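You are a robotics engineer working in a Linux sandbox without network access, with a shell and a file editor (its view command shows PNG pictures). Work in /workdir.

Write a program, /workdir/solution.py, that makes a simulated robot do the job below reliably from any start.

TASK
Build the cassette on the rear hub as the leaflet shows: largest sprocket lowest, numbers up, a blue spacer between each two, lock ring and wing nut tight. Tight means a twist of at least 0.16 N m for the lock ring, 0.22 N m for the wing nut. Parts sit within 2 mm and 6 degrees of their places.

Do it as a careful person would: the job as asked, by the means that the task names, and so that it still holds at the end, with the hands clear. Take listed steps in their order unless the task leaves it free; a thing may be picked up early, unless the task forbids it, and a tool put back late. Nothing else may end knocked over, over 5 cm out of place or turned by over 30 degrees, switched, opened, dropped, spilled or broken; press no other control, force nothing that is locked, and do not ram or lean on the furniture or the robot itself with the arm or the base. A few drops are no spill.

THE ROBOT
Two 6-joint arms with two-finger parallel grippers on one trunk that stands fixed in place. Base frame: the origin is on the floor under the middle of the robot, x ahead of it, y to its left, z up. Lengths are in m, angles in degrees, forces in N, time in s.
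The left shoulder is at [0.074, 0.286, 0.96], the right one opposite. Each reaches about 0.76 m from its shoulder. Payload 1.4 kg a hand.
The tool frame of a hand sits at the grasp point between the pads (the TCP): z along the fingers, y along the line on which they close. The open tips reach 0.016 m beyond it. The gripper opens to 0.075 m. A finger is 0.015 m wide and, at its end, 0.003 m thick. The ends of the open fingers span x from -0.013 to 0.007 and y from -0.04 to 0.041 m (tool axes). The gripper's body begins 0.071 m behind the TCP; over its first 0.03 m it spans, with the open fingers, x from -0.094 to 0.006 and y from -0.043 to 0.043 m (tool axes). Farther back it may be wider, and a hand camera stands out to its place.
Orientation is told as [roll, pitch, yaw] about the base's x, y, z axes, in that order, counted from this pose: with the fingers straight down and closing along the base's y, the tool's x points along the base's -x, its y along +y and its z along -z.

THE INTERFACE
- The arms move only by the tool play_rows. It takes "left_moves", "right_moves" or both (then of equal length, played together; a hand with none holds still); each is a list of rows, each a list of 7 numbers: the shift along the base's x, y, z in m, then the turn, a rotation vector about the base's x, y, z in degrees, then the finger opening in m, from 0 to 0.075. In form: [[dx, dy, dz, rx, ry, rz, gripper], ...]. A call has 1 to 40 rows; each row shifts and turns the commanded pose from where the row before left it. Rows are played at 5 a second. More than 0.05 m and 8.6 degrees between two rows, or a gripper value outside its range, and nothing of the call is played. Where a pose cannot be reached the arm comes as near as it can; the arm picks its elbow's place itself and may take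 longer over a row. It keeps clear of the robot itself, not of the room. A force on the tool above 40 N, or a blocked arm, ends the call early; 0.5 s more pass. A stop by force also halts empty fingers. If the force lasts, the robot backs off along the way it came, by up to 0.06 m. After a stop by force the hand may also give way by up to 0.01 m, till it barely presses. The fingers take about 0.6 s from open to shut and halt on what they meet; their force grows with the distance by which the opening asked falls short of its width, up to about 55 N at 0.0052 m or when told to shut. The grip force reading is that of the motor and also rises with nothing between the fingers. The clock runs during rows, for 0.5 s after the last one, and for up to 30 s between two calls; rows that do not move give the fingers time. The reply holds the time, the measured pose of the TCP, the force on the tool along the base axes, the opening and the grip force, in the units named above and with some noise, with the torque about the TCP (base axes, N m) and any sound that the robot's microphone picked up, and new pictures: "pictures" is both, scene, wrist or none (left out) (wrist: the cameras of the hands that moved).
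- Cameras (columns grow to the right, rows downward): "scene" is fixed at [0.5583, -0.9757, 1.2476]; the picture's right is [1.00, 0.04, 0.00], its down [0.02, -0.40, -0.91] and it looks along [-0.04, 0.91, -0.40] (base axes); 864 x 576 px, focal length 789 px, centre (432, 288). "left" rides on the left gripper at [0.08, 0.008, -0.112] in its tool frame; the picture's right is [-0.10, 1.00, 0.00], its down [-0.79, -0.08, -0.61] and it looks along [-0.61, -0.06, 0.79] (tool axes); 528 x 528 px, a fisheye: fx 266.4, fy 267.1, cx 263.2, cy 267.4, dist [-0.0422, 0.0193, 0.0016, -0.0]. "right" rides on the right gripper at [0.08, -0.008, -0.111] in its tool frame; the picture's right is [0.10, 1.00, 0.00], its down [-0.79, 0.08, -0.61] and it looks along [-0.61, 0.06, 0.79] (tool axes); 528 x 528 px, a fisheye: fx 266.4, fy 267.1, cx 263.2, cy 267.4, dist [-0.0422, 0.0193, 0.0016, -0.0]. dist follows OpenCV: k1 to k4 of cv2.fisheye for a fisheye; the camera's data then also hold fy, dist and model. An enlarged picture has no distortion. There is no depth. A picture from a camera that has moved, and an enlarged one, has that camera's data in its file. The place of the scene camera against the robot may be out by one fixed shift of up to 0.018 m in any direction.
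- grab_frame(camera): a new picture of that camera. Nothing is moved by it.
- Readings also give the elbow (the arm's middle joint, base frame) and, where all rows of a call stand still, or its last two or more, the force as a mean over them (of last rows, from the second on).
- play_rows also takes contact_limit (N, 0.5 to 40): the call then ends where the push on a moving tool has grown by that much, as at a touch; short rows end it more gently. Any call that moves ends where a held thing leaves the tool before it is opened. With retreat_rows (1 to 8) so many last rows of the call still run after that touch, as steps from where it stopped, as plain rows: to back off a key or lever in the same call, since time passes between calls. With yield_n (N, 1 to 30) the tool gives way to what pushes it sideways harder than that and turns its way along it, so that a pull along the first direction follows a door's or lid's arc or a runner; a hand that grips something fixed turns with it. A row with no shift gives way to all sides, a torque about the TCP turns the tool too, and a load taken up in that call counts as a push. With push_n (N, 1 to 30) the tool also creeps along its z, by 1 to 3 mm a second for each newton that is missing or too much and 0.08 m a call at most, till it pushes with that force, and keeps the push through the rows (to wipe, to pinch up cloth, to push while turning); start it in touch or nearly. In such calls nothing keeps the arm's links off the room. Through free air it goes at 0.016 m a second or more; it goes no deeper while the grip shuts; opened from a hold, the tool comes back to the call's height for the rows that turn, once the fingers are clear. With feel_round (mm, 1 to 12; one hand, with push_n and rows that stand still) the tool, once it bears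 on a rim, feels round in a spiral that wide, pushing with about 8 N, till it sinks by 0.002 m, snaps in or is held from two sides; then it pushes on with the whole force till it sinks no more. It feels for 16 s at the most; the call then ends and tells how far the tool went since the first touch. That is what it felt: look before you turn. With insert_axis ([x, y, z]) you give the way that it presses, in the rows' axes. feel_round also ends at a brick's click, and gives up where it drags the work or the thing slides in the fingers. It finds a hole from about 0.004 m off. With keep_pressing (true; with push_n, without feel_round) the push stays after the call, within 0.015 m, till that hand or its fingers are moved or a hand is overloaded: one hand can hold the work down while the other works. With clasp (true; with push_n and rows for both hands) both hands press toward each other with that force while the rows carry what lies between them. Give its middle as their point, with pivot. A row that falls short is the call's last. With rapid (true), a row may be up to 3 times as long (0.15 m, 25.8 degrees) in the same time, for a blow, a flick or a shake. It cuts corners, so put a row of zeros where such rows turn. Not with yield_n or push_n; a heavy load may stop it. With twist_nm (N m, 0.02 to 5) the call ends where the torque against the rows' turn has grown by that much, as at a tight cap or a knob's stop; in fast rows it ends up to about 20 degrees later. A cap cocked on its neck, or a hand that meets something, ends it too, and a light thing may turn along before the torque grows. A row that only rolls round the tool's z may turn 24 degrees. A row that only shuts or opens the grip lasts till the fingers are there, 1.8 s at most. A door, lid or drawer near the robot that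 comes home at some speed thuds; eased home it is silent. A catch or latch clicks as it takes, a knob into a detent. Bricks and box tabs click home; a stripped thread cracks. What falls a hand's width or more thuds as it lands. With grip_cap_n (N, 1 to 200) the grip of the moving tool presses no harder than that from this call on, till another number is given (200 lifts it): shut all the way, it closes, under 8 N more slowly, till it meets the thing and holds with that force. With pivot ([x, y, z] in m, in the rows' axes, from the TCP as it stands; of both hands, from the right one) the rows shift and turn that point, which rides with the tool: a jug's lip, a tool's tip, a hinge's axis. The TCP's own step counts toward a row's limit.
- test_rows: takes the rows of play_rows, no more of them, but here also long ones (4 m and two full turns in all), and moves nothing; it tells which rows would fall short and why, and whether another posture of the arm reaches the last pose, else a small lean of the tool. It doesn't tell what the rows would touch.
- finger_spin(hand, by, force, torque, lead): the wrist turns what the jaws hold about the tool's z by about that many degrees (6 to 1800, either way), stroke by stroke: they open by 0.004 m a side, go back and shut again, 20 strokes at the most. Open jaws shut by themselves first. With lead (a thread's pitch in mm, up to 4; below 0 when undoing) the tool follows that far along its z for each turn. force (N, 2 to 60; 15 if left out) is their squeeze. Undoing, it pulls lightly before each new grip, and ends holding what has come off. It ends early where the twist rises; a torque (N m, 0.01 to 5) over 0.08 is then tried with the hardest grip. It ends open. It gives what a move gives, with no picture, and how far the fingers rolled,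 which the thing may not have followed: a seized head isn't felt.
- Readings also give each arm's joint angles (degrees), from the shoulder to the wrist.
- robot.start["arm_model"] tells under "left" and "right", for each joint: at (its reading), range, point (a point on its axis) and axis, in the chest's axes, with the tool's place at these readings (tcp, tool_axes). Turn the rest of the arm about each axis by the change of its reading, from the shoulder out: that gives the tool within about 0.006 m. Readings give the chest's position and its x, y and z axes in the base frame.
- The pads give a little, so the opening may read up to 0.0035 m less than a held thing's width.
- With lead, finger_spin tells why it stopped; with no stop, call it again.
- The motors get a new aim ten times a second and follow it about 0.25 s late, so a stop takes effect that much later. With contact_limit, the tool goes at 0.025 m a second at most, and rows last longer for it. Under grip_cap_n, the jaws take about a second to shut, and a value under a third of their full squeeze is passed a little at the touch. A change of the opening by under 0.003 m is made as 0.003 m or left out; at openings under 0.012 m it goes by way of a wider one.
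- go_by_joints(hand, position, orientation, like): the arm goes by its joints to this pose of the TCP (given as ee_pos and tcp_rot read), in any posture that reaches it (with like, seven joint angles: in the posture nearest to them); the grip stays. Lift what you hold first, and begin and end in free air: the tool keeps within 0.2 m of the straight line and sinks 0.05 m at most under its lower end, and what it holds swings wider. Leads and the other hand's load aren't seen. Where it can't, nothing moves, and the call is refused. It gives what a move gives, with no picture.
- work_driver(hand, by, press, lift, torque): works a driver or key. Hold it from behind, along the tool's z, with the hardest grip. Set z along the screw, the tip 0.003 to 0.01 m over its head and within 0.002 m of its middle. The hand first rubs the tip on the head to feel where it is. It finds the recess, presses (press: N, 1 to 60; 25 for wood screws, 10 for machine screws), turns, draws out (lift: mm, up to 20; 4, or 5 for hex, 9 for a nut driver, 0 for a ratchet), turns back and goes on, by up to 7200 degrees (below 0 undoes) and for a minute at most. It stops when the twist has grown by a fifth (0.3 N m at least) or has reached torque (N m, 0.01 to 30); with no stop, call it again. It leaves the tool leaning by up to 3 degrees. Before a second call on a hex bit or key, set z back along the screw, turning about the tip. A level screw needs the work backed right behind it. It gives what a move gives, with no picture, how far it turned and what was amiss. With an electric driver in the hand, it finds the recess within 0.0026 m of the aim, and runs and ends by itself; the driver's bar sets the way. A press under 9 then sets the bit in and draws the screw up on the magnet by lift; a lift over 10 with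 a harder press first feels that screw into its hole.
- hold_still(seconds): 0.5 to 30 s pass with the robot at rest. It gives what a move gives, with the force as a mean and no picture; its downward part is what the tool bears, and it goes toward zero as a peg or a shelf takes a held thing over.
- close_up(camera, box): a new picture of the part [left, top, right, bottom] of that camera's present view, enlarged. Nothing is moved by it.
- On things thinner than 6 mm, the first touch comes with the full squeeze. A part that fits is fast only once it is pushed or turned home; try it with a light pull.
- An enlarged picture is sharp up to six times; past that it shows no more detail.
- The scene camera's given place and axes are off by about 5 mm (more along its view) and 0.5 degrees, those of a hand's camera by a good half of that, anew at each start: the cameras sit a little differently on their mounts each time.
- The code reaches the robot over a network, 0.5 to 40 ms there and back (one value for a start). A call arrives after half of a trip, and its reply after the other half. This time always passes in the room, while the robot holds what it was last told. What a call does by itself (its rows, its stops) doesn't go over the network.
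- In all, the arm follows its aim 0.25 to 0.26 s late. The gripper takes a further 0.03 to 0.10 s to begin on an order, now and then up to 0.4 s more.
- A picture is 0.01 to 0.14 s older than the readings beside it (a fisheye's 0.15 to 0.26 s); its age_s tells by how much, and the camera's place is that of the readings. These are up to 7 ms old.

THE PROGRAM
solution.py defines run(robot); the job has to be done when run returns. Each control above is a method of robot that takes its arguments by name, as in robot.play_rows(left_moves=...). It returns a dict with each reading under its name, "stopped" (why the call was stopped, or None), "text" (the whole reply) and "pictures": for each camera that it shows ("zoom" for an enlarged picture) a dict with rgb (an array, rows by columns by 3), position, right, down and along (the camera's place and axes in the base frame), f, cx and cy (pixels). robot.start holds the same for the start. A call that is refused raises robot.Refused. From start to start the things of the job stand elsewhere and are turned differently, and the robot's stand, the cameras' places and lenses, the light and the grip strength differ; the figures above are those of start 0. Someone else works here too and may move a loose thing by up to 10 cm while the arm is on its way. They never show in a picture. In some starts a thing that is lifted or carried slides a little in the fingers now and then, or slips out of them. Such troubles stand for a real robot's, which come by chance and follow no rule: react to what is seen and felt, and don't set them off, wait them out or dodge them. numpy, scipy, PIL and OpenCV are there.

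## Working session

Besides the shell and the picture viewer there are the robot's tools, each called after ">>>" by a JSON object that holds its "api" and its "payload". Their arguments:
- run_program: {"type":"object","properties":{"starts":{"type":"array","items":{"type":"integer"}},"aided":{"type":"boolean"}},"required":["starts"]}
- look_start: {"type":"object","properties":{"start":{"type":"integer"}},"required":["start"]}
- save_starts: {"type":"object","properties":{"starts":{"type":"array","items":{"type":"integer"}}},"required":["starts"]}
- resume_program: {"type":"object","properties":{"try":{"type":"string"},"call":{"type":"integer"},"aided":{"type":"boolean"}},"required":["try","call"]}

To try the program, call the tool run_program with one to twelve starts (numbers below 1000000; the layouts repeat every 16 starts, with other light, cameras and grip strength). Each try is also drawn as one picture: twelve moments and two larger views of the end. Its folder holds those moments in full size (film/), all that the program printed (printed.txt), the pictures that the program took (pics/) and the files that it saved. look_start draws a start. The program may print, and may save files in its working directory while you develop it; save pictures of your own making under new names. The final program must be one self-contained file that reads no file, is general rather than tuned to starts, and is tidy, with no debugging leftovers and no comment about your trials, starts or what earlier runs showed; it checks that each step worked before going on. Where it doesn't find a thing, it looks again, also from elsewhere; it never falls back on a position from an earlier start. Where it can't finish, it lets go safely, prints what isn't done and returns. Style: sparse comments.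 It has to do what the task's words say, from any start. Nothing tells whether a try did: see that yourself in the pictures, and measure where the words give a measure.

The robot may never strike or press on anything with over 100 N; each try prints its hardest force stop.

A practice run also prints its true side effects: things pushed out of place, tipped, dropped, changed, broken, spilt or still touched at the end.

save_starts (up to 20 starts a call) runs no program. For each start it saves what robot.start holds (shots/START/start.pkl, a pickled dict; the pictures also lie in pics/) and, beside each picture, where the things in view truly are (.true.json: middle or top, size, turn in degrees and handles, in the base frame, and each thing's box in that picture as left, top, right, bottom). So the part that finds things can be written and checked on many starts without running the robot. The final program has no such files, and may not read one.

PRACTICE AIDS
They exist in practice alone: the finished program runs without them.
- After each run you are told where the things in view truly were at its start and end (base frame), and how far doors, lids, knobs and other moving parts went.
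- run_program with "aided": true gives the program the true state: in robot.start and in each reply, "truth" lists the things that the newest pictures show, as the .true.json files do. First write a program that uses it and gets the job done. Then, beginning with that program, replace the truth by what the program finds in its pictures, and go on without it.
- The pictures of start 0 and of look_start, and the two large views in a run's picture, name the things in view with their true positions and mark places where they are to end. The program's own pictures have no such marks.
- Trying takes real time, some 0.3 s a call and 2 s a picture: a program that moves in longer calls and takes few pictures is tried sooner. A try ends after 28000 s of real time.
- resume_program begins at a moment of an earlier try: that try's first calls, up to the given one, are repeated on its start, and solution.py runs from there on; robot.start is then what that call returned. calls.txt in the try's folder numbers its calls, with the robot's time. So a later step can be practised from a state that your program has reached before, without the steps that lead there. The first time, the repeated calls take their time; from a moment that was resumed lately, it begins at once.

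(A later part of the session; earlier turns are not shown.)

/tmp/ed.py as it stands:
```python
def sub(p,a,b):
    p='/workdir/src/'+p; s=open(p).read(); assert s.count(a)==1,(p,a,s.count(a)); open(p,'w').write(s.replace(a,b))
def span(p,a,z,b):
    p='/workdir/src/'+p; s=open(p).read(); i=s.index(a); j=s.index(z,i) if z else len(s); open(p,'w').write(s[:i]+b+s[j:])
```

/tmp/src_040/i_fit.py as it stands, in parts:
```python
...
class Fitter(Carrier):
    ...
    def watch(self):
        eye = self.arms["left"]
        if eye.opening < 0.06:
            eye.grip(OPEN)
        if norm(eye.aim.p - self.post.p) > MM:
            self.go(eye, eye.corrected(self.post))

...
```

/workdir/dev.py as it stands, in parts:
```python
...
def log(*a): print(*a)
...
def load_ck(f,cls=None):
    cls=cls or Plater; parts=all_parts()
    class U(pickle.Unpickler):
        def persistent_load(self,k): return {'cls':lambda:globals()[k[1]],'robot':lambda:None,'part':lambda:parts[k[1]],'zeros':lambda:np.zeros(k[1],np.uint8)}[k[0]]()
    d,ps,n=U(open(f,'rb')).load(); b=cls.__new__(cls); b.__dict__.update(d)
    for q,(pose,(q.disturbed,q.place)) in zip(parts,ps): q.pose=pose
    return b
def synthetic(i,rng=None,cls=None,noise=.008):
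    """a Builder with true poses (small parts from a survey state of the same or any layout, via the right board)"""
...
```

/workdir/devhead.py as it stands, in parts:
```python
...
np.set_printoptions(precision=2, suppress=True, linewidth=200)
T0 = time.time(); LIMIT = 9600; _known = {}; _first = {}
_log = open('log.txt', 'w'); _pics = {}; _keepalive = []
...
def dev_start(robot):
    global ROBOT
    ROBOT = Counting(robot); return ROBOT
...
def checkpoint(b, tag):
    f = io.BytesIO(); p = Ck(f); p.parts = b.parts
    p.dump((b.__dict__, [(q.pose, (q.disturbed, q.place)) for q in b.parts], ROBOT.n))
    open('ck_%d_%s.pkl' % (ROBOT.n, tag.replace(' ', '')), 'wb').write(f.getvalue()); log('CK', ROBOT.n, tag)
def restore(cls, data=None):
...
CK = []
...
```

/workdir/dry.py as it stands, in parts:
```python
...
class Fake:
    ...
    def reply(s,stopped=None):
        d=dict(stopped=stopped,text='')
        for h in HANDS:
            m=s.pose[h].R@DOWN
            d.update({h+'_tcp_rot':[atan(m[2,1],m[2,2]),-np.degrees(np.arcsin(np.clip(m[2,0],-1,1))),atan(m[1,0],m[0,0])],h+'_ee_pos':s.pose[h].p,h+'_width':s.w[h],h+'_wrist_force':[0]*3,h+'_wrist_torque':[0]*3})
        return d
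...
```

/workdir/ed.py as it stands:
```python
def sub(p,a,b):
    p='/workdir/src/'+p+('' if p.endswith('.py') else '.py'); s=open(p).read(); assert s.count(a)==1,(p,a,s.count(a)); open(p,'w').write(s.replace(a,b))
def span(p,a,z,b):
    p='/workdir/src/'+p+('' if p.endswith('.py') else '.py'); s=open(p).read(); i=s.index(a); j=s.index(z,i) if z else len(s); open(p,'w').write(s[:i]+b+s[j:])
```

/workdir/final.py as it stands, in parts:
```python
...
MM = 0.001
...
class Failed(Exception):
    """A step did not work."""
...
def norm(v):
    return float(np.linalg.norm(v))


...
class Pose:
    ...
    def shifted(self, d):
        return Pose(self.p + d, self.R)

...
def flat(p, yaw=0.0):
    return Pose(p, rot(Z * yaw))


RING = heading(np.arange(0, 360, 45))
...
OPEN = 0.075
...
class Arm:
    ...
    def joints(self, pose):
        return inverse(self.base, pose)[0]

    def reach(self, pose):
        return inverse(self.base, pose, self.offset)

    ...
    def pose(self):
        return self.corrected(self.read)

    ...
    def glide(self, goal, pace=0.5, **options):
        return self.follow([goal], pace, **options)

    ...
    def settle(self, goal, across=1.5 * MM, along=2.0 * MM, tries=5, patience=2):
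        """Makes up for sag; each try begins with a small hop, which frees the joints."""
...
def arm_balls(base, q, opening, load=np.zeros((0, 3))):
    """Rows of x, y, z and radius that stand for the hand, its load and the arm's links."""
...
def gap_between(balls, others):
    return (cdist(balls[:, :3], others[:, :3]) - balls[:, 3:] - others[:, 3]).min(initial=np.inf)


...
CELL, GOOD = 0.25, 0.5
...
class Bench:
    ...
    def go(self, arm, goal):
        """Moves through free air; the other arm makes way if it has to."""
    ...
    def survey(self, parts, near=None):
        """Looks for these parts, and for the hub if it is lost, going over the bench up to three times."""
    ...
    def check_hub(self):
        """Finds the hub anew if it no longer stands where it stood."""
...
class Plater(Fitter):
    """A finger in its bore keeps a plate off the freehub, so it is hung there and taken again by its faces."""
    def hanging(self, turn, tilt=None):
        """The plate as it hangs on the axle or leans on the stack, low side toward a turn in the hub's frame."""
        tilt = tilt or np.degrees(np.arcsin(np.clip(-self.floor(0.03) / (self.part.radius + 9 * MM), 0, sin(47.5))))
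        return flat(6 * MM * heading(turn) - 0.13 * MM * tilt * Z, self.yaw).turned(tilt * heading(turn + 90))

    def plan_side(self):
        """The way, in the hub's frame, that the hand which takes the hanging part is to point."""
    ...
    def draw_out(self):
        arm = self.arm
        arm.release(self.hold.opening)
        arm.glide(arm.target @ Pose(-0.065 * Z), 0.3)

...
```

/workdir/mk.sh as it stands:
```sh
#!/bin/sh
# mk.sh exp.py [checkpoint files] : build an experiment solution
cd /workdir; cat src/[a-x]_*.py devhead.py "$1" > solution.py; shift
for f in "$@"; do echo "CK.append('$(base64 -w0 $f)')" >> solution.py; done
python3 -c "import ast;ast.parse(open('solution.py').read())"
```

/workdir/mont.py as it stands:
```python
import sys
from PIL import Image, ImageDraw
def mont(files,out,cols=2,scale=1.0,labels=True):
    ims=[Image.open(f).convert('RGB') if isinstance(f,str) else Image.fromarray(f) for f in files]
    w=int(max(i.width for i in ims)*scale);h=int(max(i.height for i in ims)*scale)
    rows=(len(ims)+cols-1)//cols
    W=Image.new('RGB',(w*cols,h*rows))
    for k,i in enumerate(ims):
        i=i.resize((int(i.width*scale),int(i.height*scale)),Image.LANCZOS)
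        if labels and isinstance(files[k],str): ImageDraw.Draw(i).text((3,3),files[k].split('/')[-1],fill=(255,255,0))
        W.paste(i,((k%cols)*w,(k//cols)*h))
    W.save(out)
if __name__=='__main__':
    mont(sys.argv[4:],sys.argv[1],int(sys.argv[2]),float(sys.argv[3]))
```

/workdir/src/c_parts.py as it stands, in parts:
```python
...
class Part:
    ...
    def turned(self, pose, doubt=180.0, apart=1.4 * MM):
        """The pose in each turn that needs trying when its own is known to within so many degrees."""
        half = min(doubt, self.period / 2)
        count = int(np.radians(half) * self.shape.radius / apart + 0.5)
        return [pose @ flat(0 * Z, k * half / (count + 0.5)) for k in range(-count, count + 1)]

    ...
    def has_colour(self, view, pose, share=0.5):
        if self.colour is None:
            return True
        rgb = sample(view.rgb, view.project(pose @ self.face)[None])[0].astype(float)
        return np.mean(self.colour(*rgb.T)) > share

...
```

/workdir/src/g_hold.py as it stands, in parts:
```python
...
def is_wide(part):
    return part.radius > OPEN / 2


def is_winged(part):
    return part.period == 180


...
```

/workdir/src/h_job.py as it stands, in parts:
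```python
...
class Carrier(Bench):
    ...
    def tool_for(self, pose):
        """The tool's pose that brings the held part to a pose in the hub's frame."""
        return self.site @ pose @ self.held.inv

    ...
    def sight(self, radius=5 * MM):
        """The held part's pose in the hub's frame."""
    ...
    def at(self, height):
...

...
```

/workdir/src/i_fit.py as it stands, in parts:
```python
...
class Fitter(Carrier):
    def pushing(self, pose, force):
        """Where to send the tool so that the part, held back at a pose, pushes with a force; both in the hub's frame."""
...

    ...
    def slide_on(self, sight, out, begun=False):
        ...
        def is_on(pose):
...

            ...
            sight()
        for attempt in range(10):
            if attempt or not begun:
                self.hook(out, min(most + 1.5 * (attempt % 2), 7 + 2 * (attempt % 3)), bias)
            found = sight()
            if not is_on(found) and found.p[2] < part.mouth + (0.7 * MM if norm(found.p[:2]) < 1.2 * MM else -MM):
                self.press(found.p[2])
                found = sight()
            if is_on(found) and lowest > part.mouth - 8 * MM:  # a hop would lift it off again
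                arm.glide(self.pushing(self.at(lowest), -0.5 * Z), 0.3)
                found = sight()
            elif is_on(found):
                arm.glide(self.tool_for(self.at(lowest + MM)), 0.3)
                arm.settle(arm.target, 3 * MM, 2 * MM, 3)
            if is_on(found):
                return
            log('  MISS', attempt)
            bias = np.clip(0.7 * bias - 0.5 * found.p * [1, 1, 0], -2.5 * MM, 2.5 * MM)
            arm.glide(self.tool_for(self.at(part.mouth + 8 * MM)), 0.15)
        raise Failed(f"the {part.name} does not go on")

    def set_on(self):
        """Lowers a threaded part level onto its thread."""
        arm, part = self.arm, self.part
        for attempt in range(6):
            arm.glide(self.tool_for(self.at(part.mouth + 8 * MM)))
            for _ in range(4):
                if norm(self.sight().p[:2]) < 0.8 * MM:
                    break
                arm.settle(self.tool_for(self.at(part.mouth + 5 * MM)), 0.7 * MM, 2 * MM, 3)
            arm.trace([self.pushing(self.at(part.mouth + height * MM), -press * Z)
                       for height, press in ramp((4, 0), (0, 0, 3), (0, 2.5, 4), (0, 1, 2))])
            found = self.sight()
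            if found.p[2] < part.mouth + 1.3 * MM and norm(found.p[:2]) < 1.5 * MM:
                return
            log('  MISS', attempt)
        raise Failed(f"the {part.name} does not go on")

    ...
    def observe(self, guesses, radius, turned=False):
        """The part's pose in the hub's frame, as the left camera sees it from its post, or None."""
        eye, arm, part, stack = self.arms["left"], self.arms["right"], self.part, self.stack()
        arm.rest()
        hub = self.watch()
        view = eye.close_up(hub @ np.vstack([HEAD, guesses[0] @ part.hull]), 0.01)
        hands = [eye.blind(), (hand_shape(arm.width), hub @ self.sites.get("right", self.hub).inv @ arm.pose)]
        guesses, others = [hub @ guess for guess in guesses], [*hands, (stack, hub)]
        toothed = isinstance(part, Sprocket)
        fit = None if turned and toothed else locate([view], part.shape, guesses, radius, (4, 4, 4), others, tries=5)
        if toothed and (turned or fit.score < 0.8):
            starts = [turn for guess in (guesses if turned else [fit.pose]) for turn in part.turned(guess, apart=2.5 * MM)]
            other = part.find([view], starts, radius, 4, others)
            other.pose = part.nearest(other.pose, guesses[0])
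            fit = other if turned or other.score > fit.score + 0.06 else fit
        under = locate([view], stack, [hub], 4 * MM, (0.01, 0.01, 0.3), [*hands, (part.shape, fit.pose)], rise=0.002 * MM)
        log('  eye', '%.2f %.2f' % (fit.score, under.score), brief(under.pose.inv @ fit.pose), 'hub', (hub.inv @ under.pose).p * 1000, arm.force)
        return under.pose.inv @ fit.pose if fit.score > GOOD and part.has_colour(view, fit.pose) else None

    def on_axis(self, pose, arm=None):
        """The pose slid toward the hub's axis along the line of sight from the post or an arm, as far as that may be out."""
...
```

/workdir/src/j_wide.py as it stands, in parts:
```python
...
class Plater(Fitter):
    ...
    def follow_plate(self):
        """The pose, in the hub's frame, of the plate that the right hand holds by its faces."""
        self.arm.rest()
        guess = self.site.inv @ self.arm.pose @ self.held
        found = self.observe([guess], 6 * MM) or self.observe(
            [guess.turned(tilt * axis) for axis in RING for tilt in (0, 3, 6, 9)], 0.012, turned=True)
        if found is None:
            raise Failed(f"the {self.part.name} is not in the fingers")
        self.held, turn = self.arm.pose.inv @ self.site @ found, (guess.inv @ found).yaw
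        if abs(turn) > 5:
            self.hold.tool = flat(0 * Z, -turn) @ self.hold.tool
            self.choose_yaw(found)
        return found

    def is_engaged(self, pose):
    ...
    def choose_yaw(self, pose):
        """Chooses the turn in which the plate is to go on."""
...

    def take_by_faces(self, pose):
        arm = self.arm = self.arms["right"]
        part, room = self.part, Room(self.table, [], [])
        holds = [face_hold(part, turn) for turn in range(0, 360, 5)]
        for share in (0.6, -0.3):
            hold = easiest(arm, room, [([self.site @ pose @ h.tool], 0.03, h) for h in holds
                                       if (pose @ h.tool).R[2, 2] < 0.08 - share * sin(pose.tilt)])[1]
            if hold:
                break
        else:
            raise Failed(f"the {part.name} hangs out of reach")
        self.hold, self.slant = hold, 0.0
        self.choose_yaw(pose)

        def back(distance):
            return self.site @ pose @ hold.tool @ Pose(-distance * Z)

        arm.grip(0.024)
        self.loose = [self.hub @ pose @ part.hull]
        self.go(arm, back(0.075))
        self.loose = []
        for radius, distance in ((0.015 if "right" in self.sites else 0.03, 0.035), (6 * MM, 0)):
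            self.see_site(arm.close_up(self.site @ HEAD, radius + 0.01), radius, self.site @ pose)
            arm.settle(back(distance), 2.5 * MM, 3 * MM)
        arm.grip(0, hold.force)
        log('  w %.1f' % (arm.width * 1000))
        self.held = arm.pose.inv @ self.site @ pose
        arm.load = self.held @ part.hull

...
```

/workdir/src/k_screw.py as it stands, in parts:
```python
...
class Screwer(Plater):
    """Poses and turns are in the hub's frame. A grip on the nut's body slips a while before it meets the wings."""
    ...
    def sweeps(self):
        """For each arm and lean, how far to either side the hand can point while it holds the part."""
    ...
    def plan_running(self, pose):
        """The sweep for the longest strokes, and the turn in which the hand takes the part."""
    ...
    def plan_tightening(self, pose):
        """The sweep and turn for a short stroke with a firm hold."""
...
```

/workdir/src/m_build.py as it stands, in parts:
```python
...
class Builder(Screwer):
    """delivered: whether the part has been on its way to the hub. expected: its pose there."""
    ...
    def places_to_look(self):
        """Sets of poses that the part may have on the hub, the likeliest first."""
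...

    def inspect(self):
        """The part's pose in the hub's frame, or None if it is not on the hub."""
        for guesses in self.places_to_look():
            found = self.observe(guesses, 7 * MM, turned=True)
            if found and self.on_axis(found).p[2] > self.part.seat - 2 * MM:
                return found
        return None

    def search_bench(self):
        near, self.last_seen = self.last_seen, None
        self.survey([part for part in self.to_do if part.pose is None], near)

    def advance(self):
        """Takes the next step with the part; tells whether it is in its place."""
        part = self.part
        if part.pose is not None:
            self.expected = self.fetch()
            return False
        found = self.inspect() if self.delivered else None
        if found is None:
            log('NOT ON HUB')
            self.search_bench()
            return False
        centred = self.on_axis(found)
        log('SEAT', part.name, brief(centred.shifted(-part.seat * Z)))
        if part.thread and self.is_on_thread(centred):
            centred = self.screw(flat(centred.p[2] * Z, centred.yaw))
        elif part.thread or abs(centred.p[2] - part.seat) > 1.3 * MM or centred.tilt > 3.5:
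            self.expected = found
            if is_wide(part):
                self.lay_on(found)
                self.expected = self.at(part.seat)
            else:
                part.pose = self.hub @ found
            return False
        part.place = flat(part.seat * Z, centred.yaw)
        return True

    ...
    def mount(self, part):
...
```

```bash
cd /workdir && python3 - <<'E'
exec(open('/workdir/ed.py').read())
span('i_fit.py','            if is_on(found) and lowest > part.mouth - 8','            log(\'  MISS\', attempt)\n            bias','''            if is_on(found) and lowest > part.mouth - 10 * MM and not self.hold.by_faces:  # a hop would lift it off again
                arm.glide(self.pushing(self.at(lowest), -0.5 * Z), 0.3)
                found = sight() if part.thread else found
            elif is_on(found):
                arm.glide(self.tool_for(self.at(lowest + MM)), 0.3)
                arm.settle(arm.target, 3 * MM, 2 * MM, 3)
            if is_on(found):
                return
''')
sub('i_fit.py','''        for attempt in range(6):
            arm.glide(self.tool_for(self.at(part.mouth + 8 * MM)))''','''        for _ in range(6):
            arm.glide(self.tool_for(self.at(part.mouth + 8 * MM)))''')
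sub('i_fit.py','''                return
            log('  MISS', attempt)
        raise Failed(f"the {part.name} does not go on")

    def put_on''','''                return
            log('  MISS')
        raise Failed(f"the {part.name} does not go on")

    def put_on''')
sub('i_fit.py','''"""The part's pose in the hub's frame, as the left camera sees it from its post, or None."""''','''"""The part's fit in the hub's frame, as the left camera sees it from its post, or None."""''')
sub('i_fit.py','''        return under.pose.inv @ fit.pose if fit.score > GOOD and part.has_colour(view, fit.pose) else None
''','''        if fit.score < GOOD or not part.has_colour(view, fit.pose):
            return None
        fit.pose = under.pose.inv @ fit.pose
        return fit
''')
sub('j_wide.py','''        found = self.observe([guess], 6 * MM) or self.observe(
            [guess.turned(tilt * axis) for axis in RING for tilt in (0, 3, 6, 9)], 0.012, turned=True)
        if found is None:
            raise Failed(f"the {self.part.name} is not in the fingers")
        self.held, turn = self.arm.pose.inv @ self.site @ found, (guess.inv @ found).yaw
        if abs(turn) > 5:
            self.hold.tool = flat(0 * Z, -turn) @ self.hold.tool
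            self.choose_yaw(found)
        return found
''','''        fit = self.observe([guess], 6 * MM) or self.observe(
            [guess.turned(tilt * axis) for axis in RING for tilt in (0, 3, 6, 9)], 0.012, turned=True)
        if fit is None:
            raise Failed(f"the {self.part.name} is not in the fingers")
        self.held, turn = self.arm.pose.inv @ self.site @ fit.pose, (guess.inv @ fit.pose).yaw
        if abs(turn) > 5:
            self.hold.tool = flat(0 * Z, -turn) @ self.hold.tool
            self.choose_yaw(fit.pose)
        return fit.pose
''')
sub('j_wide.py','''    def take_by_faces(self, pose):''','''    def shift_post(self, poses):
        """Moves the left camera's post aside till the right arm has room at these poses."""
        eye, arm = self.arms["left"], self.arms["right"]
        balls = np.vstack([arm_balls(arm.base, arm.joints(pose), arm.width) for pose in poses])
        for _ in range(4):
            aside = self.post.shifted(0.015 * Y)
            if gap_between(arm_balls(eye.base, eye.joints(self.post), OPEN), balls) < 0.025 and eye.reach(aside)[1] > 4:
                self.post = aside
        self.watch()

    def take_by_faces(self, pose):''')
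sub('j_wide.py','''        self.loose = [self.hub @ pose @ part.hull]
        self.go(arm, back(0.075))''','''        self.loose = [self.hub @ pose @ part.hull]
        self.shift_post([*map(back, (0.075, 0.035, 0))])
        self.go(arm, back(0.075))''')
span('m_build.py','    def inspect(self):','    def search_bench','''    def is_seated(self, pose):
        return self.on_axis(pose).p[2] < self.part.seat + 1.3 * MM and pose.tilt < 3.5

    def inspect(self):
        """The part's pose in the hub's frame, or None if it is not on the hub."""
        fits = []
        for guesses in self.places_to_look():
            fit = self.observe(guesses, 7 * MM, turned=True)
            if fit and self.on_axis(fit.pose).p[2] > self.part.seat - 2 * MM:
                fits.append(fit)
                if fit.score > 0.62 or is_wide(self.part) and self.is_seated(fit.pose):
                    break
        return max(fits, key=lambda fit: fit.score).pose if fits else None

''')
sub('m_build.py','elif part.thread or abs(centred.p[2] - part.seat) > 1.3 * MM or centred.tilt > 3.5:','elif part.thread or not self.is_seated(found):')
E
ls runs/049_start470/ runs/049_start465 | grep ck; sed -n 70,140p dev.py
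```

```text
ck_1003_p12.pkl
ck_1053_p13.pkl
ck_1118_p14.pkl
ck_194_p1.pkl
ck_283_p2.pkl
ck_332_p3.pkl
ck_460_p4.pkl
ck_509_p5.pkl
ck_604_p6.pkl
ck_653_p7.pkl
ck_743_p8.pkl
ck_806_p9.pkl
ck_897_p10.pkl
ck_93_p0.pkl
ck_947_p11.pkl
ck_84_p0.pkl
        for r in R:
            if abs(c['f']-r['view']['focal'][0])<.01 and abs(c['cx']-r['view']['centre'][0])<.01 and norm(r['view']['pose'].p-c['position'])<.02:
                d=dict(r['view']); d['rgb']=picfiles(run).index(f)+1; out.append((fat(run,d),r['cell'],r['blind']))
    return out
def log(*a): print(*a)
def record(*a,**k): pass
def offline(run,cls=None,name='state.pkl'):
    d=pickle.load(open(run+'/'+name,'rb')); cls=cls or Carrier
    class R: pass
    st=pickle.load(open('/workdir/shots/0/start.pkl','rb')); r=R(); r.start=st; b=cls(r)
    for p,x in zip(b.parts,d['parts']): p.pose=None if x is None else Pose(*x)
    b.hub=Pose(*d['hub'])
    for n,a in b.arms.items():
        e=d['arms'][n]; a.base=e['base']; a.offset=e['offset']; a.mount=Pose(*e['mount']); a.read=Pose(*e['read']); a.aim=Pose(*e['aim'])
    return b
def rehome(v,hub):
    w=View.__new__(View); w.__dict__.update(v.__dict__); w.pose=hub.inv@v.pose; return w
def polarity(items,sh,span=3):
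    """residual (px) against the brightness step along the normal"""
    M=[]
    for it in items:
        v,pose=it[:2]; P,px,n,o=sh.edges(v,pose,it[2] if len(it)>2 else ())
        off,st=edge_peaks(v.smooth,px,n,span); b=(st/(1+(off/2)**2)**2).argmax(1); r=np.arange(len(P)); m=off[r,b]; s=st[r,b]
        a,c=[sample(v.smooth,(px+(m+d)[:,None]*n)[None])[0].mean(1) for d in (-2.5,2.5)]
        M.append(np.c_[m,a,c,o][(s>.6)&(abs(m)<2)])
    M=np.vstack(M); d=np.log((M[:,2]+5)/(M[:,1]+5))
    for lo,hi in ((-9,-1.2),(-1.2,-.6),(-.6,-.2),(.2,.6),(.6,1.2),(1.2,9)):
        k=(d>lo)&(d<hi)&(M[:,3]>0)
        if k.sum()>20: print('  outside/inside log ratio',lo,hi,'n',k.sum(),'median %.2f'%np.median(M[k,0]))
Prism.bevel=0.0

def pics(run,ks,S=500,g=.6,cols=3,flip=True):
    F=picfiles(run); ims=[]
    for k in ks:
        im=(255*(np.array(Image.open(F[k-1 if k>0 else k]).convert('RGB'))/255.)**g).astype(np.uint8)
        im=cv2.resize((im[::-1,::-1] if flip else im).copy(),(S,S),interpolation=cv2.INTER_AREA); cv2.putText(im,'p%d'%k,(4,16),0,.55,(255,255,0),2); ims.append(im)
    mont(ims,'/tmp/m.png',min(cols,len(ims)),1)
def pairs(run,ks,where='seated'):
    R=[r for r in records(run) if r['tag']=='locate' and r['where'].startswith(where)]; out=[]
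    for k in ks:
        a=[r for r in R if r['views'][0]['rgb']==k]; hub=[r for r in a if len(r['shape'].solids)>len(r['shape'].bodies)][-1]; own=[r for r in a if len(r['shape'].solids)==len(r['shape'].bodies)][-1]
        out.append((rehome(fat(run,own['views'][0]),hub['pose']),hub['pose'].inv@own['pose'],[(hub['shape'],Pose())]))
    rays=[unit(p.p-v.pose.p) for v,p,_ in out]; I=[np.eye(3)-np.outer(r,r) for r in rays]; t=np.linalg.solve(sum(I),sum(i@o[1].p for i,o in zip(I,out)))
    print('tri',t*1e3,'scale',[round(norm(t-v.pose.p)/norm(q.p-v.pose.p),3) for v,q,_ in out],'miss %.2f'%(norm(I[0]@(out[0][1].p-t))*1e3))
    return out,Pose(t,out[0][1].R)
def load_ck(f,cls=None):
    cls=cls or Plater; parts=all_parts()
    class U(pickle.Unpickler):
        def persistent_load(self,k): return {'cls':lambda:globals()[k[1]],'robot':lambda:None,'part':lambda:parts[k[1]],'zeros':lambda:np.zeros(k[1],np.uint8)}[k[0]]()
    d,ps,n=U(open(f,'rb')).load(); b=cls.__new__(cls); b.__dict__.update(d)
    for q,(pose,(q.disturbed,q.place)) in zip(parts,ps): q.pose=pose
    return b
def synthetic(i,rng=None,cls=None,noise=.008):
    """a Builder with true poses (small parts from a survey state of the same or any layout, via the right board)"""
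    st=pickle.load(open(f'/workdir/shots/{i}/start.pkl','rb'))
    class R: start=st
    b=(cls or Builder)(R); T=truth(i); j=lambda: rng.normal(size=3)*[noise,noise,noise/3] if rng else 0
    hub=[t for t in T if 'hub' in t['name']][0]; b.hub=flat(np.array([*hub['centre'][:2],.89])+j(),hub['yaw'])
    words={32:'thirty-two',28:'twenty-eight',24:'twenty-four',21:'twenty-one',18:'eighteen',16:'sixteen',14:'fourteen'}
    sp=[t for t in T if t['name']=='spacer']; d=j()
    for p in b.parts[:15]:
        c=[t for t in T if (words.get(getattr(p,'teeth',0),'guard') in t['name'])] if p.name!='spacer' else sp[-1:]
        if p.name=='spacer': sp=sp[:-1]
        if c: p.pose=flat(np.array([*c[0]['centre'][:2],c[0]['foot_top_z'][0]])+d+(b.hub.p[2]-.89)*Z,c[0]['yaw'])
    ref=offline('/workdir/runs/017_start4',Builder); A=np.array([ref.parts[k].pose.p for k in (7,9,11,13)]); B=np.array([b.parts[k].pose.p for k in (7,9,11,13)])
    yaw=azimuth(B[1]-B[0])-azimuth(A[1]-A[0]); M=flat(B.mean(0),yaw)@Pose(-A.mean(0))
    for k in range(15,20): q=M@ref.parts[k].pose; b.parts[k].pose=flat(q.p,q.yaw)
    return b
```

```bash
cd /workdir && cat > /tmp/f.py <<'E'
import dev, dry
from dev import *
for d in sorted(glob.glob('runs/049_*')):
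    b=load_ck(glob.glob(d+'/ck_*_p0.pkl')[0],Builder); r=dry.Fake(b)
    for a in b.arms.values(): a.robot=r
    out=[]; p0=b.post.p.copy()
    def sp(self,poses,old=Plater.shift_post):
        eye,arm=self.arms['left'],self.arms['right']
        balls=np.vstack([arm_balls(arm.base, arm.joints(pose), arm.width) for pose in poses])
        g=lambda: gap_between(arm_balls(eye.base, eye.joints(self.post), OPEN), balls)*1e3
        g0=g(); old(self,poses); out.append('%.0f>%.0f(%.0f)'%(g0,g(),norm(self.post.p-p0)*1e3))
    b.shift_post=lambda poses: sp(b,poses)
    for k in (0,1,5,9):
        b.built=b.parts[:k]
        for p in b.built: p.place=flat(p.seat*Z)
        b.part=b.parts[k]; b.part.pose=None
        try: b.take_by_faces(b.hanging(b.plan_side())); b.draw_out()
        except Exception as e: out.append(str(e))
    print(d[-3:],b.hub.p,out)
E
timeout 500 python3 - < /tmp/f.py
```

```text
464 [ 0.55 -0.    0.89] ['53>53(0)', '70>70(0)', '67>67(0)', '73>73(0)']
465 [0.54 0.05 0.89] ['34>34(0)', '60>60(0)', '57>57(0)', '63>63(0)']
466 [0.49 0.2  0.89] ['26>26(0)', '55>55(0)', '53>53(0)', '61>61(0)']
467 [0.49 0.15 0.89] ['40>40(0)', '57>57(0)', '54>54(0)', '61>61(0)']
469 [0.44 0.15 0.89] ['49>49(0)', '73>73(0)', '67>67(0)', '73>73(0)']
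470 [0.58 0.15 0.89] ['9>31(30)', '78>78(30)', '69>69(30)', '77>77(30)']
471 [0.39 0.15 0.89] ['48>48(0)', '76>76(0)', '68>68(0)', '74>74(0)']
472 [0.44 0.15 0.89] ['51>51(0)', '72>72(0)', '66>66(0)', '72>72(0)']
473 [0.49 0.1  0.89] ['39>39(0)', '58>58(0)', '54>54(0)', '60>60(0)']
475 [0.49 0.1  0.89] ['40>40(0)', '61>61(0)', '61>61(0)', '62>62(0)']
476 [0.54 0.05 0.89] ['37>37(0)', '56>56(0)', '52>52(0)', '58>58(0)']
478 [0.54 0.05 0.89] ['38>38(0)', '64>64(0)', '57>57(0)', '63>63(0)']
```

```bash
cd /workdir && cat > /tmp/g.py <<'E'
from dev import *
for i in (0,1,2,6,7,9,13):
    b=synthetic(i); 
    for k in (16,19):
        b.part=b.parts[k]; S=b.sweeps(); b.sweeps=lambda S=S:S
        b.sweep,t=b.plan_running(flat(0*Z)); b.arm=b.sweep.arm
        o=[]
        for yaw in range(0,180,6) if k==19 else [0]:
            s,t=b.plan_tightening(flat(0*Z,yaw)); g=round(t-yaw)%180
            o.append('%s%d%s%.0f%s'%(s.arm.name[0],s.lean,'t' if g else 'b',t-s.middle+s.half,'!%.0f'%(t-s.middle-s.half) if t>s.middle+s.half else ''))
        print(i,k,b.sweep.arm.name,b.sweep.lean,2*b.sweep.half,' '.join(o)); del b.sweeps
E
timeout 500 python3 - < /tmp/g.py
```

```text
0 16 left 45 100 l45t65
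0 19 left 45 100 l45t82 l45t88 l45t94 l50t105 l55t116 r40t38 r35t34 r35t40 r35t46 r35t52 r40t68 l45b58 l45b64 l45b70 l45b76 l45b82 l45b88 l45b94 l50b105 l55t26 l55t32 l45t28 l45t34 l45t40 l45t46 l45t52 l45t58 l45t64 l45t70 l45t76
1 16 left 40 120 l40t75
1 19 left 35 100 l35t78 l35t84 l35t90 l35t96 l40t107 l50t123 r45t40 r40t31 r40t37 r40t43 r45t64 l35b54 l35b60 l35b66 l35b72 l35b78 l35b84 l35b90 l35b96 l50t27 l50t33 l45t34 l35t30 l35t36 l35t42 l35t48 l35t54 l35t60 l35t66 l35t72
2 16 left 10 190 l10t110
2 19 left 10 190 l10t108 l10t114 l10t120 l10t126 l10t132 l10t138 l10t144 l10t150 l10t156 l10t162 l10t168 l10t174 l10t180 l10b96 l10b102 l10b108 l10t24 l10t30 l10t36 l10t42 l10t48 l10t54 l10t60 l10t66 l10t72 l10t78 l10t84 l10t90 l10t96 l10t102
6 16 left 45 130 l25t45
6 19 left 35 100 l35b50 l35b56 l35b62 l35b68 l35b74 l35b80 l35b86 l35b92 l40b108 l50t29 l40t30 l35t26 l35t32 l35t38 l35t44 l35t50 l35t56 l35t62 l35t68 l35t74 l35t80 l35t86 l35t92 l40t108 l40t114 l50t125 r60t29 r60t35 l50b53 l40b54
7 16 left 10 190 l10t110
7 19 left 10 190 l10t119 l10t125 l10t131 l10t137 l10t143 l10t149 l10t155 l10t161 l10t167 l10t173 l10t179 l10b95 l10b101 l10b107 l10b113 l10t29 l10t35 l10t41 l10t47 l10t53 l10t59 l10t65 l10t71 l10t77 l10t83 l10t89 l10t95 l10t101 l10t107 l10t113
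9 16 left 10 180 l10t105
9 19 left 15 150 l15t100 l15t106 l15t112 l15t118 l15t124 l15t130 l15t136 l15t142 l15b58 l15b64 l15b70 l15b76 l15b82 l15b88 l15b94 l15b100 l15b106 l15b112 l15t28 l15t34 l15t40 l15t46 l15t52 l15t58 l15t64 l15t70 l15t76 l15t82 l15t88 l15t94
13 16 left 30 150 l30t90
13 19 left 25 130 l25t95 l25t101 l25t107 l25t113 l25t119 l25t125 l30t136 l40t147 l25b53 l25b59 l25b65 l25b71 l25b77 l25b83 l25b89 l25b95 l25b101 l25b107 l25b113 l25t29 l25t35 l25t41 l25t47 l25t53 l25t59 l25t65 l25t71 l25t77 l25t83 l25t89
```

```bash
cd /workdir && python3 - <<'E'
s=open('dry.py').read()
s=s.replace("h+'_wrist_torque':[0]*3})","h+'_wrist_torque':[0,0,.5*(s.b.arms[h].opening==0)]})")
open('dry.py','w').write(s)
E
timeout 550 python3 - 0 7 < dry.py
cat > exp/e26.py <<'E'
_t = Screwer.tighten
def tighten(self,pose,angle):
    global SURPLUS; SURPLUS = .45 if is_winged(self.part) else .25
    try: return _t(self,pose,min(angle,46))
    finally: SURPLUS=.14
Screwer.tighten=tighten
def run(robot):
    robot=dev_start(robot); b=restore(Builder) if CK else Builder(robot)
    try:
        if b.hub is None: b.survey(b.parts)
        for k in range(16,20):
            p=b.parts[k]
            if p in b.built: continue
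            checkpoint(b,'p%d'%k)
            b.mount(p)
            if p.thread: b.check_hub()
        checkpoint(b,'p20')
    except Exception: log(traceback.format_exc())
E
sed -i 's/LIMIT = 9600/LIMIT = 12600/' devhead.py; ./mk.sh exp/e26.py; ./final.sh
```

```text
0 20 t 1399 calls 975  {} ['STROKES left 45 100', 'TROUBLE the lock ring does not go on']
7 20 t 1234 calls 862  {} ['STROKES left 10 190', 'TROUBLE the lock ring does not go on']
lines 2168 longest 129 leftovers []
unused in spots {'count'}
unused in find {'tilt'}
never used ['text']
```

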